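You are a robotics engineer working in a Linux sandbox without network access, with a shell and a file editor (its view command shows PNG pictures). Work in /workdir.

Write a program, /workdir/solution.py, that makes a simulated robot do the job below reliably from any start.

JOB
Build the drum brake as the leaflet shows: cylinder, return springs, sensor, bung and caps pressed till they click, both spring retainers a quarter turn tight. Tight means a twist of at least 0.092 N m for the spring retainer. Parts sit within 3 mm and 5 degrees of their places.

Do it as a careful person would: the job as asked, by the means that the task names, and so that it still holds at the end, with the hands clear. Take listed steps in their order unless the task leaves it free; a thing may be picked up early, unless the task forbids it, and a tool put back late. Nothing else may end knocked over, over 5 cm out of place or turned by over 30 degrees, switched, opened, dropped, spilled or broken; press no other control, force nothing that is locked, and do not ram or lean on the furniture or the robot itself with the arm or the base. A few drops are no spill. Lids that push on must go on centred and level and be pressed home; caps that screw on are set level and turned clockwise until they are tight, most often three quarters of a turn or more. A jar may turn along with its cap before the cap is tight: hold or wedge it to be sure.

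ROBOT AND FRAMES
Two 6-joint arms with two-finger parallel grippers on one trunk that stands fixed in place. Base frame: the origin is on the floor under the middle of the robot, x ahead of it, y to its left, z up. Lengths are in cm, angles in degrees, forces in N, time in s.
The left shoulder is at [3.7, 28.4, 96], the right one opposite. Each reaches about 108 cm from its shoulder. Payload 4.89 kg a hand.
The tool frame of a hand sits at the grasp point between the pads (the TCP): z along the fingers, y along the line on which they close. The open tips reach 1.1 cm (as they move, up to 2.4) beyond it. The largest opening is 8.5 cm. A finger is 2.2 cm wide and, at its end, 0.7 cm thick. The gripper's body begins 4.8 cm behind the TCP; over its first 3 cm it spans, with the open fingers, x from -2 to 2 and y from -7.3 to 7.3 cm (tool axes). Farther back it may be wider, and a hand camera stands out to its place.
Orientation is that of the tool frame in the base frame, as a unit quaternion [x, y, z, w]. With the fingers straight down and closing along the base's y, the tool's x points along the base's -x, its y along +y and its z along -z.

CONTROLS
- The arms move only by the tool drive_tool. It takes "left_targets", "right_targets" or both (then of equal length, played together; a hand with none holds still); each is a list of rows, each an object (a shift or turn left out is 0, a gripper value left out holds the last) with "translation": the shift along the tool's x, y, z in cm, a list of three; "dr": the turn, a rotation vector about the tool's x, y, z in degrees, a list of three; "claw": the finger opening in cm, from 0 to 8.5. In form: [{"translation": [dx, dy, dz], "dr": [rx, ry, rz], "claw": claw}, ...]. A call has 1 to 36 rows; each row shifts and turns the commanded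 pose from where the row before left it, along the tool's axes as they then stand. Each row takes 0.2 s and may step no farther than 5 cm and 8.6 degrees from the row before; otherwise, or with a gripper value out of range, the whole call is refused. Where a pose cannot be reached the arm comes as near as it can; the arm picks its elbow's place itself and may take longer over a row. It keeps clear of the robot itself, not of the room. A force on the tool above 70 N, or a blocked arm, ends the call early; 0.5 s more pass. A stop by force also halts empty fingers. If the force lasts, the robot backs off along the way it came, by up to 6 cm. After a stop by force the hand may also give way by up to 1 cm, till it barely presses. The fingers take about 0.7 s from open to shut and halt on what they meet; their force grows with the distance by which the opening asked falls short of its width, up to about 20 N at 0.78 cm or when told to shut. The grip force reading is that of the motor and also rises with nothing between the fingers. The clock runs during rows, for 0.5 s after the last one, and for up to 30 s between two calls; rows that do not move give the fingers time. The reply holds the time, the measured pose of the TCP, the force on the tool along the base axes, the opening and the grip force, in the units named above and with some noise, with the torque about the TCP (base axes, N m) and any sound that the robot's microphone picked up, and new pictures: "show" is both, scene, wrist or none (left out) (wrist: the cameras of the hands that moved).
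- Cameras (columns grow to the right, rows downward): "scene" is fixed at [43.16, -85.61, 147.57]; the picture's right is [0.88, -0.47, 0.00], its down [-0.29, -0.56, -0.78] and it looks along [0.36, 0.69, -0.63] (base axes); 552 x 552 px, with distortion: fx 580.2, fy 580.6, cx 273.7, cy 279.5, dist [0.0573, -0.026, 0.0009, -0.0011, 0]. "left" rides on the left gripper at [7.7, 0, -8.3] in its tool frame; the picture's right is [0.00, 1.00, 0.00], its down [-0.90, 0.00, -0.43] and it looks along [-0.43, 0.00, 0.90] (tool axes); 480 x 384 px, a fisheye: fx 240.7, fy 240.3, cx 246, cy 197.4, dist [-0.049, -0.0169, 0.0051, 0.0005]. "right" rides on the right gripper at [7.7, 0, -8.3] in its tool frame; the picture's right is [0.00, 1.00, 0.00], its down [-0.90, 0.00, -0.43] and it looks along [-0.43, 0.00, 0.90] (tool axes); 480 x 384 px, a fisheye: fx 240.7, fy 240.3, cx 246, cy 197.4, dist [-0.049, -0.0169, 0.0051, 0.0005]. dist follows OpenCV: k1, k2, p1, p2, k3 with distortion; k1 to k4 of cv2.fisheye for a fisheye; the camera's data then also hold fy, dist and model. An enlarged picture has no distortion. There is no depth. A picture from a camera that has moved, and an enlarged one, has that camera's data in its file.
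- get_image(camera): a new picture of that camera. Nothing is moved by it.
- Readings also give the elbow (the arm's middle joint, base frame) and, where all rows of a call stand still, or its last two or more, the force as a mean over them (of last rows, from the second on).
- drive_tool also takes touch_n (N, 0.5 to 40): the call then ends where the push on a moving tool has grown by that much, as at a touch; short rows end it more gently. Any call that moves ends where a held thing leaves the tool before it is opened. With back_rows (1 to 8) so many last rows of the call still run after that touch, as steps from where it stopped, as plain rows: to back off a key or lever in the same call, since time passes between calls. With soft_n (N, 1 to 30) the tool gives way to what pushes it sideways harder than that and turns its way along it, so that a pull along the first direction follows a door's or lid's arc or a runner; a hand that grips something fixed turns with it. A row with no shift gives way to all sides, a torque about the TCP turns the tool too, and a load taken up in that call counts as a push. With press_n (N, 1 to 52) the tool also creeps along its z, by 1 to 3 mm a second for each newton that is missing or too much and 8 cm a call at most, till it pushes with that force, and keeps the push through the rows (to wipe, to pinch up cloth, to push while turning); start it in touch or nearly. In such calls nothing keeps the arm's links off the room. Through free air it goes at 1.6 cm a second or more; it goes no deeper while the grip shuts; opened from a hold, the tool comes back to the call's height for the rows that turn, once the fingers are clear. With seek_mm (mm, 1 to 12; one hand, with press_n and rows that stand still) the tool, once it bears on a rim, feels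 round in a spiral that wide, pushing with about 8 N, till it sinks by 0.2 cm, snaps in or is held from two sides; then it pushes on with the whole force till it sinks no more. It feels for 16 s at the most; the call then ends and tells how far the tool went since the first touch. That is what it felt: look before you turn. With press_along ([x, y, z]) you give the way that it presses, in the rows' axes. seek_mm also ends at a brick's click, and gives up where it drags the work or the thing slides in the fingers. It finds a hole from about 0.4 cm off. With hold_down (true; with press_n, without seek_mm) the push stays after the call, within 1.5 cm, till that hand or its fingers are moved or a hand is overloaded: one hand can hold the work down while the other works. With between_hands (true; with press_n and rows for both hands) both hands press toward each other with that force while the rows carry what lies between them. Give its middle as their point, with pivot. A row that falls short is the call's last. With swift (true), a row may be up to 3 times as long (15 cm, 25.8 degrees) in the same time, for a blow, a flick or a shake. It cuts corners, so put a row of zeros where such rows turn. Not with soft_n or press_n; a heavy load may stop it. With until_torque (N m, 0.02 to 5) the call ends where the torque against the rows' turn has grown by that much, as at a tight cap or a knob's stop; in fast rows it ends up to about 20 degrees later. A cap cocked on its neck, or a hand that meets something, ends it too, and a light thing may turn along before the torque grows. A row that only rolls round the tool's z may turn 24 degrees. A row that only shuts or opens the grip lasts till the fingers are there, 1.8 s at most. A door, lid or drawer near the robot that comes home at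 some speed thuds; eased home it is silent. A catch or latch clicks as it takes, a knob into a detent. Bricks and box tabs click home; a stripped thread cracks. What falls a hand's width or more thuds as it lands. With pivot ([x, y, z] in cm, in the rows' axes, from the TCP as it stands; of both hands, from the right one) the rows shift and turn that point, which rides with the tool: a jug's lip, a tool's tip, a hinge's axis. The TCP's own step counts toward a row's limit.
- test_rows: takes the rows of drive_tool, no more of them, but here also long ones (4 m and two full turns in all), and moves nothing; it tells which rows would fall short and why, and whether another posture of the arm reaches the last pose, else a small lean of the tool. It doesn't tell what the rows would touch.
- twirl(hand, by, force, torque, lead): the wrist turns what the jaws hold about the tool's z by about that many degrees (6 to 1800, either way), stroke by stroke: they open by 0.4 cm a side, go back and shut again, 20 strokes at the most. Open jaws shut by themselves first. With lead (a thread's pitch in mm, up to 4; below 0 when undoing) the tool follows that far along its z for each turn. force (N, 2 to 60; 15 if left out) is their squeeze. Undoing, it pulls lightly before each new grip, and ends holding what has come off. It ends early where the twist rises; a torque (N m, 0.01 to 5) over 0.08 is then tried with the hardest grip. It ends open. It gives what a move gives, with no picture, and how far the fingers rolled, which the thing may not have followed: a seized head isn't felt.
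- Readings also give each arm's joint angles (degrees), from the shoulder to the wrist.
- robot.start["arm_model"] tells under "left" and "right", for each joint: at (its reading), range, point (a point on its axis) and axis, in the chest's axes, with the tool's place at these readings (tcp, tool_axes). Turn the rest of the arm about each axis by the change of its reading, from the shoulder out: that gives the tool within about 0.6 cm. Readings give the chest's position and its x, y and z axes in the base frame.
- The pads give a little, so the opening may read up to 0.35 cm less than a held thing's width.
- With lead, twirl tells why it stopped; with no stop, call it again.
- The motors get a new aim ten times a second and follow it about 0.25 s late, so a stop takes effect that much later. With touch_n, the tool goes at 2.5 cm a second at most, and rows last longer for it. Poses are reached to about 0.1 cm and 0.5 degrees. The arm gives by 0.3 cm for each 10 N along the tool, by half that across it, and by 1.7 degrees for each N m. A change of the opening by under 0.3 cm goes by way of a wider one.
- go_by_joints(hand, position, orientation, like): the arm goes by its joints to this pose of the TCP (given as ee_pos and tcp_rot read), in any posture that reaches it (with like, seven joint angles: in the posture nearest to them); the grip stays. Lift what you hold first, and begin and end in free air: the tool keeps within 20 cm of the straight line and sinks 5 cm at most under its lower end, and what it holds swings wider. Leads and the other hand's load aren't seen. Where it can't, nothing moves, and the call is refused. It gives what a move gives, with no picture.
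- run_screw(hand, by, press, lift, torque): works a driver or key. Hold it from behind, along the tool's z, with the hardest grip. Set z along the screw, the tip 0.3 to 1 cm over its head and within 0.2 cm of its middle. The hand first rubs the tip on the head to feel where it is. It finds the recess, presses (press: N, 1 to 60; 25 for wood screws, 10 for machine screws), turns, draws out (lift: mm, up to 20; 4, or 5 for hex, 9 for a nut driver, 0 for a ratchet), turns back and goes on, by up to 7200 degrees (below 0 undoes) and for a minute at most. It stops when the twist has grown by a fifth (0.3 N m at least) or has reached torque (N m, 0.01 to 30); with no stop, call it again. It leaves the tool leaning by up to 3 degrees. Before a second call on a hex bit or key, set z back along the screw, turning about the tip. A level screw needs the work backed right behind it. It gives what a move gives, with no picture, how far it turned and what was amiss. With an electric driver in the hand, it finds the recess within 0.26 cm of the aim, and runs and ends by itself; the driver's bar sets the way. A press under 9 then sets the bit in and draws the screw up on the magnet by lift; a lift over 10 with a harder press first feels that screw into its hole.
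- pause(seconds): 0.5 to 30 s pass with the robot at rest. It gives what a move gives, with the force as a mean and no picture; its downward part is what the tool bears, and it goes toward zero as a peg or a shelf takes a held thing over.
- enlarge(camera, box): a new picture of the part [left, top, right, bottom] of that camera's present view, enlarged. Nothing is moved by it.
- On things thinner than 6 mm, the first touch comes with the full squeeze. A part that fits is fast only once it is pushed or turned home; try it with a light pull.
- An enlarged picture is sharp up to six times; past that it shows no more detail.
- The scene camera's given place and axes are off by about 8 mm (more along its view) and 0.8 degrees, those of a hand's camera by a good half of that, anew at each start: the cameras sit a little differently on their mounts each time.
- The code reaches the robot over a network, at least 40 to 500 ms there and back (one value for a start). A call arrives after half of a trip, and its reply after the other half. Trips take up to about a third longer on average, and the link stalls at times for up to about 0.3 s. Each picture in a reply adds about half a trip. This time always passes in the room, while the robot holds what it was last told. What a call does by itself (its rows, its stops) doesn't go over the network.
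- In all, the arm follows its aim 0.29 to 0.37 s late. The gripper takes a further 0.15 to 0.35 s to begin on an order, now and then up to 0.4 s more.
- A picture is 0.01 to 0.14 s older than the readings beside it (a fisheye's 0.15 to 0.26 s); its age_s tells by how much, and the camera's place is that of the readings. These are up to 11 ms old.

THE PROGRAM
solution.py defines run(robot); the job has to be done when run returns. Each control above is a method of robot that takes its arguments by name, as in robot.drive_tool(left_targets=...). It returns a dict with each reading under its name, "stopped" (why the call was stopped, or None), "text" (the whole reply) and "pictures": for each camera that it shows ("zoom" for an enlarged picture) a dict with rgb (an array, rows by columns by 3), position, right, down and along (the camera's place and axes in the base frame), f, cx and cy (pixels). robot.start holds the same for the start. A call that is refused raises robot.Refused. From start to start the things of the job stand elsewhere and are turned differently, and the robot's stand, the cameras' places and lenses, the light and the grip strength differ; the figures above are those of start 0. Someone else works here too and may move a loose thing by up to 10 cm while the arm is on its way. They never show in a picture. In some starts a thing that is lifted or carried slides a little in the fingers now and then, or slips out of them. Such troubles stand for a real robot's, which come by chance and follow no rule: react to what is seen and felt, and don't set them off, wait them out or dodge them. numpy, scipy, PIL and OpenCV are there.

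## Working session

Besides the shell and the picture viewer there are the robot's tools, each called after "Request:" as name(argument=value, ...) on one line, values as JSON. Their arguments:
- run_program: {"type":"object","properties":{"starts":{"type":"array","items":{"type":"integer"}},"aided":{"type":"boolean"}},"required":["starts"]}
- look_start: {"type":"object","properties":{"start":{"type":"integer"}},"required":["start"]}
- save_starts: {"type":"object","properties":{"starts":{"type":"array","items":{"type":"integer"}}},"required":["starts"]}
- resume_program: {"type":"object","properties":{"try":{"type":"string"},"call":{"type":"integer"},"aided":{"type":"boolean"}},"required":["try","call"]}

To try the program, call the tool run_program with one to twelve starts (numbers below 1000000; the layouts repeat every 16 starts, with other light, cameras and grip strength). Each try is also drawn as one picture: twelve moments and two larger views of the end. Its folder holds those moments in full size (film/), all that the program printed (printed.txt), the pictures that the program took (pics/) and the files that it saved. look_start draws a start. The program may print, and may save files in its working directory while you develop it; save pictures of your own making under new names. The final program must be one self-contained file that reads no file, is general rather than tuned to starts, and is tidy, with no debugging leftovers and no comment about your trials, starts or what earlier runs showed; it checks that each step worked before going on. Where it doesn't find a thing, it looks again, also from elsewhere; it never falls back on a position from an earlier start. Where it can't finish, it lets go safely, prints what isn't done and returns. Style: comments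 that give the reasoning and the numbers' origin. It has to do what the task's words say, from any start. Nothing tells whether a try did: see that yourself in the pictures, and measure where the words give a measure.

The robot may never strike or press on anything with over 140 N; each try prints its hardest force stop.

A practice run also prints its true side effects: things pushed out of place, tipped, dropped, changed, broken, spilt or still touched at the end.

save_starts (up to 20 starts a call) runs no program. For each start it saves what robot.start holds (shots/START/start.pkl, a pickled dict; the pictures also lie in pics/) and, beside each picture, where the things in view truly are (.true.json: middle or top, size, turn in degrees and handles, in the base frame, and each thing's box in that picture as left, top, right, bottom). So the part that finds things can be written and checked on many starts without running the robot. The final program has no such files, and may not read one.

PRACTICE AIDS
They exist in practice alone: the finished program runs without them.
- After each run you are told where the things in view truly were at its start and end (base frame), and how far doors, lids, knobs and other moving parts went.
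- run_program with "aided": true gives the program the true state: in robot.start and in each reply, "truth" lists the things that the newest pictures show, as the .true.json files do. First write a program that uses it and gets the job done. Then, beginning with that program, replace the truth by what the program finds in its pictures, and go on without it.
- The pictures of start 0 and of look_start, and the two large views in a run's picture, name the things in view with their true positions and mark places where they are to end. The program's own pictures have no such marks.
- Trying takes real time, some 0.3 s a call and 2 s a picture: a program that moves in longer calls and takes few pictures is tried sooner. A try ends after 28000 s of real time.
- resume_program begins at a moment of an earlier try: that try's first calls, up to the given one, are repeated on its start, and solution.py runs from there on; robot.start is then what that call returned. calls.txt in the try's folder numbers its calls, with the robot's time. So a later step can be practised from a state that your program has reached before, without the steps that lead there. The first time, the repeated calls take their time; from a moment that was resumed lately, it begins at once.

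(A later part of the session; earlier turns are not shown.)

```bash
cd /workdir; cat src/c_shapes.py src/c_toparts.py
```

```text
# ---------------------------------------------------------------------------- the brake

# The brake's frame is that of the leaflet's top view: its origin is in the middle of the backing
# plate's face, x points to the blue shoe and y to the cylinder. Places on the shoes are those of
# the blue one; the silver one is its mirror image.
SLOT, BOSS, BUNG_HOLE, CABLE_POST = (0, 8.8), (-4.6, -1.4), (0, -4.2), (3.6, -4.6)
HOLD_PIN, STRUT_PIN, PIVOT_PIN = (9.2, -0.8), (7.2, 3.0), (8.4, 4.8)
RED_HOLE, GREEN_HOLE = (6.1, 5.6), (5.2, -6.6)
PLATE_RADIUS, HUB_TOP = 12.5, 0.15
PADS, WEB = 0.3, 2.27    # heights of the pads that bear the shoes, and of a seated shoe's web
BENCH, TRAY = -3.0, -2.0  # the plate stands on a pedestal
BENCH_FRONT, BENCH_HALF = -22.5, 65


def mirrored(place, side):
    return side * place[0], place[1]


def sided(loop, side):
    """An outline on the blue side (1) or its mirror image (-1), still anticlockwise."""
    return (np.array(loop) * (side, 1))[::side]


def plate_body():
    slot = Slab(arc((0, 0), 12.15, 0, 360)[:-1], -0.4, 0, [(*BUNG_HOLE, 0.67)])
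    slot.loops.append(np.array([(-1.25, -0.63), (-1.25, 0.63), (1.25, 0.63), (1.25, -0.63)]) + SLOT)
    cable = [(-3.9, -5.0, 0.3), (-2.2, -5.9, 0.55), (0, -6.2, 0.7), (1.9, -5.8, 0.8), (3.3, -4.9, 0.8)]
    return Body([
        slot, ring(0, 0, -0.4, 0.6, 12.15, PLATE_RADIUS - 0.04), rod((0, 0, 0), (0, 0, HUB_TOP), 1.2),
        *[ring(x, y, 0, 0.22, 0.27, 0.53) for x in (-1.7, 1.7) for y in (-1.7, 1.7)],
        *[Slab(sided(band(10.17, 11.5, -80, 66), side), 0, PADS) for side in (1, -1)],
        *[peg(*mirrored(HOLD_PIN, side), 0, 5.2, 0.2) for side in (1, -1)],
        ring(*BOSS, 0, 1.15, 0.475, 0.98), Box((-1.2, 1.2), (-10.4, -8.4), (0, 2.85)),
        rod((*CABLE_POST, 0), (*CABLE_POST, WEB), 0.6), peg(*CABLE_POST, WEB, 3.52, 0.24),
        *[rod(a, b, 0.3) for a, b in zip(cable, cable[1:])]], step=0.2)


def trays_body():
    """The two trays that are screwed down beside the plate, with their rests and sockets."""
    rests = [(-40.5, 10.8, 0.4, 0.7, 1.12), (-34.5, 10.8, 0.4, 0.7, 1.12), (-41.8, 5, 0.4, 0.7, 1.12),
             (-33.2, 5, 0.4, 0.7, 1.12), (-44.1, -1, 0.6, 0.8, 1.55), (-30.9, -1, 0.6, 0.8, 1.55),
             (-41, -6.05, 1.7, 0.24, 0.8), (-41, -7.95, 1.7, 0.24, 0.8), (37, 5.4, 0.5, 0.8, 0.85),
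             (-44, -13, 0.2, 0.62, 0.95), (-31, -13, 0.2, 0.62, 0.95)]
    for x in (-41.5, -33.5):
        rests += [(x, -11.8, 0.92, 0.2, 1.8), (x, -14.2, 0.92, 0.2, 1.8), (x, -13, 0.92, 1, 0.7)]
    solids = [Box((x - a, x + a), (y - b, y + b), (TRAY, TRAY + h)) for x, y, a, b, h in rests]
    solids += [ring(-32.7, -7, TRAY, TRAY + 1.5, 0.49, 0.78), ring(41.3, 11.2, TRAY, TRAY + 0.82, 0.68, 0.98)]
    for left, right in ((-45.95, -29.05), (29.05, 43.95)):
        solids.append(Box((left, right), (-16.5, 14.35), (BENCH, TRAY)))
        solids += [ring(x, y, TRAY, TRAY + 0.1, 0.15, 0.3) for x in (left + 0.65, right - 0.65) for y in (-15.9, 13.7)]
    return Body(solids, step=0.2)


def shoe_body(side):
    def ends(radius):  # the web is cut off straight, at the anchor and at the piston
        return -np.degrees(np.arccos(1.25 / radius)), np.degrees(np.arccos(4.5 / radius))

    web = np.vstack([arc((0, 0), 10.75, *ends(10.75)), arc((0, 0), 6.8, *ends(6.8)[::-1])])
    holes = [(*mirrored(at, side), r) for at, r in ((HOLD_PIN, 0.26), (RED_HOLE, 0.3), (GREEN_HOLE, 0.3))]
    top = WEB - PADS
    return Body([Slab(sided(web, side), top - 0.34, top, holes),
                 Slab(sided(band(10.75, 10.98, -78, 62.8), side), 0, 3.56),
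                 Slab(sided(band(10.98, 11.4, -66, 52), side), 0.04, 3.53),
                 peg(*mirrored(STRUT_PIN, side), top, 2.82 if side > 0 else 3.55, 0.23),
                 peg(*mirrored(PIVOT_PIN, side), top, 3.88, 0.28)], step=0.15)


def cylinder_body():
    barrel = [(0.97, -2.5), (1.05, -2.6), (1.35, -2.6), (1.35, 2.6), (1.05, 2.6), (0.97, 2.5)]
    return Body([Turned(barrel, (0, 0, 2.9), X), rod((-0.6, 0, 2.9), (0.6, 0, 2.9), 1.35),
                 Box((-1.7, 1.7), (-1, 1), (0.6, 1.8)), Box((-1.2, 1.2), (-0.58, 0.58), (0, 0.7))])


def spring_body(coil, hook):
    solids = [rod((-coil, 0, 0), (coil, 0, 0), 0.51)]
    for s in (1, -1):
        solids += [rod((s * (coil + 0.45), 0, 0), (s * (hook - 0.1), 0, 0), 0.1),
                   rod((s * hook, 0, -0.1), (s * hook, 0, -1.37), 0.1)]
    return Body(solids)


def strut_body():
    eye = [(5.4, 0.69), (5.4, -0.69), *arc((STRUT_PIN[0], 0), 0.69, -90, 90)]
    return Body([rod((-5.4, 0, 0), (5.4, 0, 0), 0.49), rod((-3.8, 0, 0), (-3.4, 0, 0), 1.0),
                 *[Slab(sided(eye, s), -0.15, 0.15, [(s * STRUT_PIN[0], 0, 0.34)]) for s in (1, -1)]])


def lever_body():
    ends = CABLE_POST, PIVOT_PIN
    return Body([Slab(strip([CABLE_POST, (6.83, 1.1), PIVOT_PIN], 0.71), 0.87, 1.22, [(*at, 0.38) for at in ends]),
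                 *[ring(*at, 0, 0.87, 0.38, 0.8) for at in ends]])


def pawl_body():
    pivot, second = mirrored(PIVOT_PIN, -1), mirrored(STRUT_PIN, -1)
    return Body([Slab(strip([second, pivot], 0.75), 0.88, 1.16, [(*second, 0.32), (*pivot, 0.345)]),
                 Slab(strip([(-6.62, 2.56), (-5.32, 1.46), (-3.55, 1.5)], 0.415), 0.88, 1.16),
                 ring(*pivot, 0, 0.88, 0.345, 0.8)])


PISTON_PROFILE = [(0, -1.9), (0.81, -1.9), (0.95, -1.76), (0.95, -1.5), (0.96, -1.5), (0.96, -1.2), (0.95, -1.2),
                  (0.95, 0.11), (1.3, 0.11), (1.3, 0.52), (1.2, 0.62), (1.3, 0.72), (1.3, 1.15), (1.095, 1.31),
                  (0.655, 1.31), (0.655, 1.75), (0.5, 1.9), (0, 1.9)]
BUNG_PROFILE = [(0, 0), (0.53, 0), (0.65, 0.12), (0.65, 0.69), (1, 0.69), (1, 0.94), (0.78, 1.1), (0.65, 1.1),
                (0.65, 2.2), (0.55, 2.3), (0, 2.3)]
SENSOR_PROFILE = [(0, 0), (0.335, 0), (0.445, 0.11), (0.445, 1.42), (0.79, 1.42), (0.79, 3.05), (0.67, 3.17),
                  (0.59, 3.17), (0.59, 4), (0.41, 4), (0.41, 3.17), (0, 3.17)]
HOLD_DOWN_PROFILE = [(0.26, 0), (0.73, 0), (0.73, 0.15), (0.69, 0.15), (0.69, 2.05), (0.73, 2.05), (0.73, 2.2),
                     (0.26, 2.2)]
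RETAINER_PROFILE = [(0.25, 0), (0.976, 0), (0.976, 0.9), (0.79, 0.9), (0.69, 0.53), (0.25, 0.53)]
CAP_PROFILE = [(0.3, 0), (0.745, 0), (0.745, 0.91), (0.635, 1), (0, 1), (0, 0.7), (0.3, 0.7)]

PLATE, TRAYS = plate_body(), trays_body()
BRAKE_TOP = Body([rod(5.4 * Z, 5.45 * Z, PLATE_RADIUS)])
# The leaflet's stand, from the middle of its lower edge: a tent 42 cm wide whose face leans back by
# 30 degrees. The body is a centimetre larger, as its printed frame may be taken for its edge.
LEAFLET_HALF, LEAFLET_SLOPE = 21, turn(X, 60)
LEAFLET = Body([Box((-22, 22), (-1, 31), (0.9, 1), Pose(R=LEAFLET_SLOPE)), Box((-22, 22), (14, 21), (27, 27.1))], step=0.5)


# ---------------------------------------------------------------------------- the hand

PAD_HALF = 1.1


def tip_reach(opening):
    """How far the tips stand out beyond the TCP: the fingers swing on links of 5.7 cm."""
    return 2.4 - 5.715 + np.sqrt(5.715 ** 2 - (opening / 2 - 0.6) ** 2)


class Hand:
    """The gripper at some opening, in the tool's frame."""

    def __init__(self, opening):
        tip, half = tip_reach(opening), opening / 2

        def pair(wide, outer, first, last, inner=0.0):
            return [Box((-wide, wide), (s * (half + inner), s * (half + outer)), (tip - last, tip - first)) for s in (1, -1)]

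        fingers = pair(PAD_HALF, 0.7, 0, 3.8) + pair(0.72, 1.2, 0.62, 1, 0.7) + pair(0.72, 1.33, 1, 3.9, 0.7)
        rest = pair(1.5, 2.9, 3.9, 6.5) + [
            Box((-2, 2), (-half - 4, half + 4), (-5.5, tip - 6.3)), Box((-2, 2), (-7.3, 7.3), (-9.5, -5.5)),
            Box((-5.5, 4), (-4, 4), (-14, -8.3)), Box((4, 10), (-1.5, 1.5), (-11.5, -8.3))]
        self.whole = Body(fingers + rest)
        self.body = Body(fingers + rest[:-2])  # what may stand in a camera's way
        self.fingers, self.rest = surface(fingers, 0.38), surface(rest, 1.2)
        self.corners = surface(fingers, 9)


@functools.lru_cache(maxsize=None)
def hand_at(opening):
    return Hand(opening)


# ---------------------------------------------------------------------------- the parts

class Grip:
    """Two opposite faces of a part, width apart across the closing way, that the pads meet along the line from a to b."""

    def __init__(self, a, b, closing, width, cost=0.0):
        self.a, self.b, self.closing = np.array(a, float), np.array(b, float), unit(closing)
        self.width, self.cost = width, cost


class Kind:
    """A kind of part. It goes into a seat against its own z, and is guided over the last depth cm.

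    ups are the directions, in its own frame, that can point up when it lies on a level.
    """

    def __init__(self, name, body, seats, depth, grips, ups, flip=None, tint=None, clicks=False):
        self.name, self.body, self.seats, self.depth, self.grips = name, body, seats, depth, grips
        self.rests, self.tint, self.clicks = [swing(up, Z) for up in ups], tint, clicks
        self.round = len(body.solids) == 1
        self.bar = body.high[0] > 5 * body.high[1]
        # the turns that leave the part looking the same
        spins = [Pose(R=turn(Z, a)) for a in range(0, 360, 15 if self.round else 360)]
        self.turns = spins + ([] if flip is None else [s @ Pose().turned(turn(flip, 180), body.centre) for s in spins])

    def balance(self):
        middle = self.body.core.mean(0)
        return middle * Z if self.round else middle

    def lying(self, rest):
        """The pose of the part on the level z = 0, with its middle over the origin."""
        return Pose(-np.r_[(rest @ self.body.centre)[:2], (self.body.skin @ rest[2]).min()], rest)

    def oddness(self, pose):
        """What is taken off a score where the part would not lie the usual way up. Round bars lie anyhow."""
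        tilt = angle(np.array([same.R for same in self.turns]) @ self.rests[0][2], pose.R[2]).min()
        return 0.0 if self.bar else np.interp(tilt, (8, 25), (0, 0.1))

    def like(self, pose, other):
        """Of the poses that look like this one, the nearest to the other."""
        best = min((pose @ t for t in self.turns), key=lambda same: same.gap(other)[1])
        return Pose(best.p, swing(other.z, best.z) @ other.R) if self.round else best

    def offset(self, pose, other):
        """How far a part's middle is from where the other pose has it, and by how much it is turned."""
        return norm(pose(self.body.centre) - other(self.body.centre)), self.like(pose, other).gap(other)[1]

    def alike(self, pose, other, length, degrees):
        return norm(pose(self.body.centre) - other(self.body.centre)) < length and self.offset(pose, other)[1] < degrees


def turned_kind(name, profile, seats, depth, bands, ups, **more):
    grips = [Grip((0, 0, low), (0, 0, high), Y, 2 * radius, *cost) for low, high, radius, *cost in bands]
    return Kind(name, Body([Turned(profile)]), seats, depth, grips, ups, **more)


def round_grips(first, last, radius, height=0.0):
    """Grips from all sides of a round bar along x."""
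    return [Grip((first, 0, height), (last, 0, height), turn(X, roll) @ Y, 2 * radius) for roll in range(0, 180, 15)]


def flat_grips(a, b, width):
    """Grips on a strip of the pawl or the lever: by its edges, the same for one that lies on its back, by its faces."""
    a, b = np.array([(*a, 1.03), (*b, 1.03)])
    across = np.cross(Z, b - a)
    return [Grip(a, b, across, width), Grip(a - 0.24 * Z, b - 0.24 * Z, across, width, cost=2), Grip(a, b, Z, 0.32)]


def shoe_grips(side):
    """From the web's inner edge across to the lining; or, where that edge is covered, on the rim alone."""
    grips = []
    for degrees in range(-58, 47, 4):
        out = bearing(degrees) * (side, 1, 1)
        grips += [Grip(9.05 * out + 1.2 * Z, 9.05 * out + 2.4 * Z, out, 4.7),
                  Grip(11.05 * out + 2.3 * Z, 11.05 * out + 3.5 * Z, out, 0.7, cost=3)]
    return grips


def both_sides(place, height):
    return [Pose((*mirrored(place, side), height)) for side in (-1, 1)]


def rolls(*degrees):
    return [turn(X, roll) @ Z for roll in degrees]


def shoe_kind(name, side, tint):
    return Kind(name, shoe_body(side), [Pose(PADS * Z)], 3.3, shoe_grips(side), [Z, -Z], tint=tint)


def spring_kind(tint, coil, hole):
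    return Kind(f'{tint} return spring', spring_body(coil, hole[0]), [Pose((0, hole[1], WEB + 0.55))], 0.82,
                round_grips(-coil, coil, 0.52), rolls(80, 40, 130, 180), flip=Z, tint=tint, clicks=True)


CYLINDER = Kind('wheel cylinder', cylinder_body(), [Pose((*SLOT, -0.6))], 0.6,
                round_grips(-2.6, 2.6, 1.35, 2.9) + [Grip((0, -1.2, 2.9), (0, 1.2, 2.9), X, 5.2, cost=1)],
                [Z, (0, 0.99, 0.16), X], flip=Z, clicks=True)
PISTON = turned_kind('piston', PISTON_PROFILE, [Pose((2.5 * s, SLOT[1], 2.3), turn(Y, 90 * s)) for s in (-1, 1)], 2.0,
                     [(0.11, 1.15, 1.3)], [(0.98, 0, 0.18), Z, -Z], tint='black')
BUNG = turned_kind('bung', BUNG_PROFILE, [Pose((*BUNG_HOLE, -0.69))], 0.69, [(1.1, 2.2, 0.65), (0.1, 0.69, 0.65, 2)],
                   [Z, (0.96, 0, -0.27), (0.85, 0, 0.52), -Z], clicks=True)
SENSOR = turned_kind('sensor', SENSOR_PROFILE, [Pose((*BOSS, 1.15 - 1.42))], 1.42, [(1.45, 3.05, 0.79)],
                     [Z, X, -Z], tint='orange', clicks=True)
SHOES = shoe_kind('blue shoe', 1, 'blue'), shoe_kind('silver shoe', -1, None)
STRUT = Kind('strut', strut_body(), [Pose((0, STRUT_PIN[1], WEB + 0.15))], 1.58, round_grips(-3.3, 5.4, 0.49),
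             [up - 0.05 * X for up in rolls(0, 45, -45, 90)], flip=X, tint='yellow')
RED_SPRING, GREEN_SPRING = spring_kind('red', 4.8, RED_HOLE), spring_kind('green', 3.47, GREEN_HOLE)
HOLD_DOWN = turned_kind('hold-down spring', HOLD_DOWN_PROFILE, both_sides(HOLD_PIN, WEB), 2.93, [(0, 2.2, 0.72)],
                        [Z, X], flip=X, tint='yellow')
RETAINER = turned_kind('spring retainer', RETAINER_PROFILE, both_sides(HOLD_PIN, WEB + 2.25), 0.68, [(0, 0.9, 0.97)],
                       [Z, X, -Z])
PAWL = Kind('pawl', pawl_body(), [Pose(WEB * Z)], 1.91,
            flat_grips((-7.2, 3.0), (-8.4, 4.8), 1.55) + flat_grips((-5.32, 1.46), (-3.55, 1.5), 0.83),
            [(-0.09, 0.16, 0.98), (-0.62, -0.79, 0), (0.82, 0.57, 0), -Z], tint='yellow')
LEVER = Kind('lever', lever_body(), [Pose(WEB * Z)], 1.91,
             flat_grips(CABLE_POST, (6.83, 1.1), 1.42) + flat_grips((6.83, 1.1), PIVOT_PIN, 1.42),
             [Z, (0.86, -0.44, -0.26), (-0.87, 0.44, 0.22), -Z])
CAP = turned_kind('pivot cap', CAP_PROFILE, both_sides(PIVOT_PIN, WEB + 1.28), 0.64, [(0, 0.91, 0.745)],
                  [Z, X, -Z], clicks=True)

# In the leaflet's order.
KINDS = [CYLINDER, PISTON, BUNG, SENSOR, *SHOES, STRUT, RED_SPRING, GREEN_SPRING, HOLD_DOWN, RETAINER, PAWL, LEVER, CAP]
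```

```bash
cd /workdir; cat src/h_bench.py src/j_eyes.py; cat dev/hook.py dev/t_build.py
```

```text
# ---------------------------------------------------------------------------- what lies where

SURE = 0.52  # true parts score 0.55 to 0.9
LOOSE, RESTING = (1, 1, 0.5, 12, 12, 30), (1, 1, 0.005, 0.05, 0.05, 30)  # how far a fit may move a part
SCORE = operator.attrgetter('score')


class Part:
    def __init__(self, kind, pose, score):
        self.kind, self.body, self.pose, self.score = kind, kind.body, pose, score
        self.seated = False

    @property
    def middle(self):
        return self.pose(self.body.centre)

    def covers(self, body, pose, eye):
        """Whether, seen from the eye, most of that body lies within this loose part's outline."""
        if self.seated or norm(pose(body.centre) - self.middle) > self.body.radius + 3:
            return False
        points, eye = (self.pose.inv @ pose)(body.core[:40]), self.pose.inv(eye)
        rays = points[:, None] + np.arange(-3, 3, 0.2)[:, None] * unit(eye - points)[:, None]
        return (self.body.distance(rays, 0.2).min(1) < 0.1).mean() > 0.5


class Bench:
    """All that is known about the things on the bench."""

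    def __init__(self, brake, leaflet):
        self.brake, self.leaflet, self.parts = brake, leaflet, []
        self.level = brake.p[2] + BENCH
        self.fixed = [(PLATE, brake), (TRAYS, brake)]
        self.floor = Relief.level(self.level).plus([(TRAYS, brake), (LEAFLET, leaflet)])
        self.ground = self.floor.plus([(PLATE, brake)])
        # for travelling: a loose part that has not been found yet may lie anywhere
        self.skyline = Relief.level(self.level + 5).plus([(LEAFLET, leaflet), (BRAKE_TOP, brake)])
        self.relief = self.ground

    def update(self, add=None, remove=None):
        self.parts = [part for part in [*self.parts, add] if part not in (None, remove)]
        self.relief = self.ground.plus(self.things())
        if add and (add.pose(add.body.skin)[:, 2] > self.skyline.height(add.pose(add.body.skin), 0) + 0.5).any():
            self.skyline = self.skyline.plus([(add.body, add.pose)])

    def things(self):
        return [(part.body, part.pose) for part in self.parts]

    def loose(self, kind):
        return [part for part in self.parts if part.kind is kind and not part.seated]

    def off_limits(self, points, eye):
        """Which points are beyond the bench's edges, or behind the leaflet as seen from the eye."""
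        x, y, _ = np.moveaxis(self.brake.inv(points), -1, 0)
        out = (y < BENCH_FRONT - 5) | (abs(x) > BENCH_HALF + 3)
        local, eye = self.leaflet.inv(points), self.leaflet.inv(eye)
        normal = LEAFLET_SLOPE @ Z
        on_face = eye + (local - eye) * (eye @ normal / ((eye - local) @ normal))[..., None]
        for spot in (local, on_face):
            out |= (abs(spot[..., 0]) < LEAFLET_HALF + 1) & (spot[..., 1] > -0.8)
        return out

    def lowered(self, kind, pose, eye, relief):
        """The pose moved along the line of sight until the part lies level on what is under it; and leaning, if it may."""
        body = kind.body
        sight = pose(body.centre) - eye
        if (norm((pose(body.core[:100]) - self.brake.p)[:, :2]) < PLATE_RADIUS).mean() < 0.85:
            relief = self.floor  # it may reach in under the plate
        for _ in range(2):
            support = np.median(relief.height(pose(body.core[:200]), 0))
            pose = pose.shifted(sight * (support - pose(body.skin)[:, 2].min()) / sight[2])
        points, balance = pose(body.core[:400]), pose(kind.balance)
        if body.radius < 3 or np.ptp(relief.height(points, 0)) < 0.3:
            return [pose]
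        # the lowest that its weight can get, by a lift and two small tilts, with no point under the ground
        lift, *slope = linprog(X, -np.c_[np.ones(len(points)), (points - balance)[:, :2]], points[:, 2] - relief.height(points, 0),
                               bounds=[(None, None), (-0.4, 0.4), (-0.4, 0.4)]).x
        if kind.bar:
            slope = pose.R[:2, 0] * (pose.R[:2, 0] @ slope)
        return [pose, pose.turned(swing(Z, Z - np.r_[slope, 0]), balance).shifted(sight * lift / sight[2])]

    def judged(self, kind, pose, views, cap=1.0, give=LOOSE, reaches=(0.6, 0.3, 0.15)):
        """The part fitted to the views, scored by its edges, its colour, and by whether it neither floats nor sinks in."""
        body = kind.body
        things = self.fixed + [(part.body, part.pose) for part in self.parts
                               if norm(part.middle - pose(body.centre)) < part.body.radius + body.radius + 5]
        fit = Fit(body, pose, views, reaches, things, (pose, np.eye(3), give), most=int(90 + 20 * body.radius))
        points = fit.pose(thinned(body.skin, 500))
        gap = min(points[:, 2].min() - self.level, *(other.distance(at.inv(points)).min() for other, at in things))
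        overlap = sum((other.distance(at.inv(fit.pose(body.core[:200])), 0.0) < -0.05).mean() for other, at in things)
        tint = max(view.tint_match(kind, fit.pose) for view in views)
        score = ((0.7 * fit.score + 0.3 * fit.weakest) * (0.6 + 0.4 * tint) * min(1, 0.5 + fit.seen)
                 - 0.3 * max(abs(gap) - 0.15, 0) - overlap)
        return Part(kind, fit.pose, min(score - kind.oddness(fit.pose), cap))

    def polished(self, part, views):
        """The best fit that can be got to from this one."""
        for _ in range(3):
            part, *rivals = (self.judged(part.kind, pose, views, reaches=(0.5, 0.25, 0.12))
                             for pose in variants(part.kind, part.pose))
            best = max(rivals, key=SCORE)
            if best.score < part.score + 0.02:
                break
            part = best
        part = self.judged(part.kind, part.pose, views, reaches=(0.15, 0.08))
        if part.kind.round:  # so simple a shape may fit by chance, but then it leaves other edges unexplained
            part.score += 0.3 * (np.mean([view.explained(part.kind, part.pose) for view in views]) - 0.8)
        else:
            part.score += part.kind.oddness(part.pose)
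        return part

    def identify(self, kinds, views, middles, span, tries=20):
        """What may be parts of these kinds, besides the known ones, within the span of the views' middles."""
        guesses = {kind: [] for kind in kinds}
        half = max(span) + 1.3 * max(kind.body.radius for kind in kinds) + 1
        for view, middle in zip(views, middles):
            chart = Chart(view, middle, half, self.fixed + self.things(), self.off_limits)
            for kind in kinds:
                matches = list(chart.guesses(kind, span))
                if matches:
                    tint = view.tint_match(kind, stacked([pose for _, pose in matches]))
                    guesses[kind] += [(score * (0.6 + 0.4 * t), pose, view) for (score, pose), t in zip(matches, tint)]
        relief, found = self.ground.plus([(part.body, part.pose) for part in self.parts if part.seated]), []
        for kind in kinds:
            tried = []
            for likeness, pose, view in sorted(guesses[kind], key=lambda guess: -guess[0]):
                if len(tried) < tries and not any(part.covers(kind.body, pose, view.eye.p) for part in self.parts):
                    poses = self.lowered(kind, pose, view.eye.p, relief)
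                    if not any(kind.alike(poses[0], other, 0.7, 25) for other in tried):
                        tried.append(poses[0])
                        middle = poses[0](kind.body.centre)
                        near = sorted((v for v in set(views) if v is view or v.shows(middle, 15)), key=lambda v: norm(v.eye.p - middle))
                        found += [self.judged(kind, pose, near[:3], likeness + 0.05, give) for pose in poses for give in (LOOSE, RESTING)]
        return found


# ---------------------------------------------------------------------------- looking

SIGHTS = sight_line(*lattice(range(0, 360, 20), (25, 38, 50, 62, 75)).T)
SWEEP_SPAN = 14.5, 13


class Eyes:
    """Finds the parts with the hands' cameras: a sweep over the bench gives leads, close looks settle them."""

    def __init__(self, arms):
        self.arms = arms
        brake = locate_plate(arms)
        views, middles = self.sweep(brake, 0, Relief.level(brake.p[2] + 6))
        for arm, own in zip(arms, np.split(np.array(views), 2)):
            arm.cast = np.median([chroma(view.rgb[::9, ::9]) for view in own], (0, 1, 2))
            for view in own:
                view.cast = arm.cast
        beyond = [Chart(view, at, 24) for view, at in zip(views, middles) if norm(at - brake(25 * Y)) < 35]
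        leaflet = find_leaflet(beyond, brake)
        if leaflet is None:
            raise Trouble("the leaflet's stand, which the hands have to keep clear of, was not found")
        self.bench = Bench(brake, leaflet)
        self.swept = views, middles

    def sweep(self, brake, slant, relief):
        """Views that cover the bench with a good overlap, and their middles."""
        views, middles = [], []
        for arm in self.arms:
            arm.other.park(relief)
            for ahead, aside in ((-9, 13), (19, 13), (19, 32), (19, 51), (-9, 51), (-9, 32)):
                middles.append(brake((-aside * arm.side, ahead, BENCH + 1.3)))
                views.append(overview(arm, middles[-1], slant, relief))
        return views, middles

    def viewpoints(self, part, radius, earlier):
        """(arm, tool pose) with a free view of the part from another side than before, the best first."""
        middle, bench = part.middle, self.bench
        rays = part.pose(thinned(part.body.skin, 40))[:, None] - SIGHTS[:, None, None] * np.arange(0.5, 25, 0.5)[:, None]
        poor = (6 * (bench.relief.gap(rays, 0) < -0.1).mean(1) + abs(angle(SIGHTS, -Z) - 36) / 15
                + 3 * part.kind.bar * abs(SIGHTS @ part.pose.R[:, 0]))
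        for view in earlier:
            poor += np.maximum(60 - angle(SIGHTS, middle - view.eye.p), 0) / 8
        sight, spin = lattice(range(len(SIGHTS)), range(0, 360, 30)).T
        choices, costs = [], []
        for arm, distance, off in itertools.product(self.arms, max(17, 2.3 * radius) * np.array([1, 1.3, 1.7]), (-10, 5, 21)):
            if abs(off - 5) + np.degrees(np.arcsin(radius / distance)) < 27:  # else the fingers are in the picture
                tools = arm.aimed(middle, distance, SIGHTS[sight], spin, off)
                way = (norm(tools.p - arm.pose.p) / 30 + angle(tools.z, arm.pose.z) / 80 + (angle(tools.z, -Z) / 55) ** 4
                       + abs(arm.posture(tools)[1] - arm.posture(arm.pose)[1]) / 120)
                choices.append((arm, tools))
                costs.append(poor[sight] + distance / 7 + way + arm.strain(tools, bench.skyline))
        for i, j in zip(*cheapest(np.array(costs))):
            arm, tools = choices[i]
            if arm.headroom(tools[j], bench.skyline) > 1.5:
                yield arm, tools[j]

    def views_of(self, part, around):
        """Two views of where this part is thought to be, and of so many cm around it."""
        views, radius = [], part.body.radius + around
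        while len(views) < 2:
            arm, tool = first(self.viewpoints(part, radius, views), 'there is no place from which to see it')
            if norm((arm.other.pose.p - part.middle)[:2]) < radius + 18:
                arm.other.park(self.bench.skyline)
            arm.travel(tool, self.bench.skyline, rest=2)
            views.append(arm.look(outline(part.body, part.pose, around)))
        return views

    def follow(self, lead):
        """The part that a close look shows at a lead, if any. The small round ones are easily taken for each other."""
        bench, views = self.bench, self.views_of(lead, 1.8)
        kinds = [kind for kind in KINDS if kind is lead.kind or kind.round and lead.kind.round]
        rivals = bench.identify(kinds, views, [lead.middle] * 2, (1.5, 1.5), tries=6)
        rivals.append(bench.judged(lead.kind, lead.pose, views))
        top = max(part.score for part in rivals)
        best = {part.kind: part for part in sorted(rivals, key=SCORE) if part.kind is lead.kind or part.score > top - 0.15}
        return max((bench.polished(part, views) for part in best.values()), key=SCORE)

    def searches(self, kind, last):
        """Lists of leads: where it was last, round about there, and from ever new sweeps over the whole bench."""
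        bench = self.bench
        if last:
            last.pose = last.pose.shifted(-max(bench.relief.gap(last.pose(last.body.skin), 0) - 0.2, 0) * Z)
            yield [last]
            arm = min(self.arms, key=lambda one: norm(one.base - last.middle))
            arm.other.park(bench.skyline)
            # it may have fallen on the bench, on the plate or on the parts there
            middles = [np.r_[last.middle[:2], bench.level + height] for height in (1.3, 4, 6.5)]
            views = [overview(arm, middles[0], slant, bench.skyline) for slant in (7 * Y, -7 * Y)]
            yield bench.identify([kind], views * 3, np.repeat(middles, 2, 0), (13, 13))
        else:
            yield bench.identify([kind], *self.swept, SWEEP_SPAN)
        for slant in (-10 * X, 9 * Y, -9 * Y):
            self.swept = self.sweep(bench.brake, slant, bench.skyline)
            yield bench.identify([kind], *self.swept, SWEEP_SPAN, tries=30)

    def find(self, kind, last=None):
        """Find a loose part of this kind that is not yet known; last is where it was lost sight of."""
        bench, tried, seen = self.bench, [], []
        for searched, leads in enumerate(self.searches(kind, last), -bool(last)):
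            for lead in sorted(leads, key=SCORE, reverse=True):
                if (lead is last or lead.score > 0.25) and not (
                        any(norm(lead.middle - other.middle) < 1.2 for other in tried)
                        or any(part.covers(lead.body, lead.pose, lead.middle + 40 * Z) for part in bench.parts)):
                    part = self.follow(lead)
                    tried += [lead] * (lead is not last)
                    seen += [part] * (part.kind is kind)
                    if part.score > SURE:
                        bench.update(add=part)
                        if part.kind is kind:
                            return part
            # The longer nothing better turns up, the likelier it is that a doubtful find was right.
            part = max(seen, key=SCORE, default=None)
            if part and part.score > SURE - 0.04 * searched:
                bench.update(add=part)
                return part
        raise Trouble('it was not found')

    def take_stock(self):
        """Find all parts, the large ones first, so that the hands can keep clear of them."""
        for kind in sorted(KINDS, key=lambda one: -one.body.radius):
            with contextlib.suppress(Trouble):  # a hidden part is looked for again when its turn comes
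                while len(self.bench.loose(kind)) < len(kind.seats):
                    self.find(kind)


def overview(arm, middle, slant, relief):
    """A view of 35 cm of the bench from 41 cm up; the hand leans a little, to reach farther."""
    lean = turn(Y, -15) @ frame(-arm.side * X, -Z) @ turn(Y, 8)
    up = 41 * Z + slant
    lean = swing(Z, up) @ lean
    tool = Pose(middle + up - lean @ arm.mount.p, lean)
    while arm.posture(tool)[0] > REACH - 1:
        tool = tool.shifted(-unit((tool.p - arm.base) * (1, 1, 0)))
    arm.travel(tool, relief, claw=WIDE_OPEN, rest=2)
    return arm.look(middle + lattice((-17.5, 17.5), (-17.5, 17.5), [0]))


def outline(body, pose, around):
    """Points that span a body and so many cm around it."""
    return ball(pose(thinned(body.skin, 200))[:, None], around).reshape(-1, 3)
import glob,os,pickle,time,builtins,sys,traceback,json
for _f in sorted(glob.glob('/workdir/src/*.py')): exec(compile(open(_f).read(),_f,'exec'))
cv2.setNumThreads(1)
np.set_printoptions(precision=2,suppress=True,linewidth=190,legacy='1.25')
def print(*a):
    with open('log.txt','a') as f: builtins.print(*[round(float(x),2) if isinstance(x,(float,np.floating)) else x for x in a],file=f)
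import re as _re
START=int(_re.search(r'start(\d+)',os.getcwd())[1])
LIMIT=globals().get('LIMIT',3200);TAG=['v'];_N=[0];_look=Arm.look
def _l(self,points):
    v=_look(self,points);v.name=f'{_N[0]:03d}_{TAG[0]}_{sys._getframe(1).f_code.co_name}_{self.name}';_N[0]+=1
    pickle.dump(dict(rgb=v.rgb,f=v.f[0],cx=v.c[0],cy=v.c[1],cast=v.cast,eye=(v.eye.p,v.eye.R),tool=(self.pose.p,self.pose.R),hands=[(float(a.opening),a.pose.p,a.pose.R) for a in (self,self.other)]),open(v.name+'.pkl','wb'))
    return v
Arm.look=_l
class Counted:
    def __init__(s,r): s.r=r;s.n=0;s.start=r.start;s.Refused=r.Refused;s.last=r.start
    def __getattr__(s,k):
        def f(**a):
            out=getattr(s.r,k)(**a);s.n+=1
            if 'time_s' in out: s.last=out
            if out.get('truth'): s.truth=out['truth']
            h=out.get('heard','snap');st=out.get('stopped')
            if h!='snap' or st and 'as was asked' not in st: print('  ##',s.n,out.get('time_s'),h,str(st)[:110],out.get('left_gripper_width'),out.get('right_gripper_width'))
            if out.get('time_s',0)>LIMIT: raise Stop
            return out
        return f
def P2(p): return (p.p,p.R)
def plain(p): return (KINDS.index(p.kind),p.pose.p,p.pose.R,p.score,p.seated)
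def unplain(t):
    p=Part(KINDS[t[0]],Pose(t[1],t[2]),t[3]);p.seated=t[4];return p
def state(eyes): return dict(mounts=[P2(a.mount) for a in eyes.arms],casts=[a.cast for a in eyes.arms],brake=P2(eyes.bench.brake),leaflet=P2(eyes.bench.leaflet),parts=[plain(p) for p in eyes.bench.parts])
TN={'brake piston':'piston','silver brake shoe':'silver shoe','blue brake shoe':'blue shoe','adjuster strut':'strut','yellow hold-down spring':'hold-down spring','handbrake lever':'lever','adjuster pawl':'pawl','white pivot cap':'pivot cap'}
def truth(s): return json.load(open(glob.glob(f'/workdir/shots/{s%16}/pics/*scene*.true.json')[0]))['things']
log=print
_run=run
class Stop(BaseException): pass
def run(robot):
  global ROBOT
  try:
    ROBOT=robot=Counted(robot)
    if RESUME: robot.n=RESUME[1]
    _run(robot)
  except Stop: pass
  except Exception: print(traceback.format_exc())
  import resource;print('== END',robot.n,robot.last['time_s'],'cpu',time.process_time(),'MB',resource.getrusage(0).ru_maxrss//1000)
if RESUME:
    def finit(F,A):
        st=pickle.load(open(f'/workdir/runs/{RESUME[0]}/state{RESUME[1]}.pkl','rb'))
        F.arms=A;F.eyes=e=Eyes.__new__(Eyes);e.arms=A
        for a,m,c in zip(A,st['mounts'],st['casts']): a.mount=Pose(*m);a.cast=c
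        F.bench=e.bench=Bench(Pose(*st['brake']),Pose(*st['leaflet']));e.bench.parts=[unplain(t) for t in st['parts']];e.bench.update();e.swept=[],[]
    Fitter.__init__=finit;Eyes.take_stock=lambda s:None
_fit=Fitter.fit
def fit(F,kind,seat):
    if any(p.seated and p.kind is kind and norm(p.middle-seat(kind.body.centre))<1 for p in F.bench.parts): return
    TAG[0]=kind.name.replace(' ','')[:7]
    pickle.dump(state(F.eyes),open(f'state{ROBOT.n}.pkl','wb'));print('==',kind.name,ROBOT.n,ROBOT.last.get('time_s'),'pic',_N[0])
    if kind.name==STOP: raise Stop
    _fit(F,kind,seat)
Fitter.fit=fit
_att=Fitter.attempt
def att(F,plan):
    try: return _att(F,plan)
    except Trouble as t: print('!! TROUBLE',ROBOT.n,ROBOT.last['time_s'],'pic',_N[0],[f.name for f in traceback.extract_tb(t.__traceback__)[2:]],[a.pose.p for a in F.arms],'truly',truly(plan.kind));raise
Fitter.attempt=att
_follow=Eyes.follow
def follow(self,lead):
    p=_follow(self,lead);print('  follow',_N[0]-2,lead.kind.name[:8],lead.score,'->',p.kind.name[:8],p.score,p.middle,p.pose.z[2]);return p
Eyes.follow=follow
_sw=Eyes.sweep
def sw(self,*a): print('  sweep',_N[0]);return _sw(self,*a)
Eyes.sweep=sw
_init=Arm.__init__
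def init(self,robot,name):
    if RESUME:
        last=robot.start;robot.start=pickle.load(open(f'/workdir/dev/start{START}.pkl','rb'));_init(self,robot,name);robot.start=last
        if 'time_s' not in robot.last: robot.pause(seconds=.5)
        self.read(robot.last)
    else:
        pickle.dump(dict(robot.start),open(f'/workdir/dev/start{START}.pkl','wb'));_init(self,robot,name)
Arm.__init__=init

def truly(kind):
    if not ROBOT.start.get('truth'): return ''
    t=ROBOT.get_image(camera='scene').get('truth');t=t['things'] if isinstance(t,dict) else t
    return [x['centre'] for x in t if TN.get(x['name'],x['name'])==kind.name]
```

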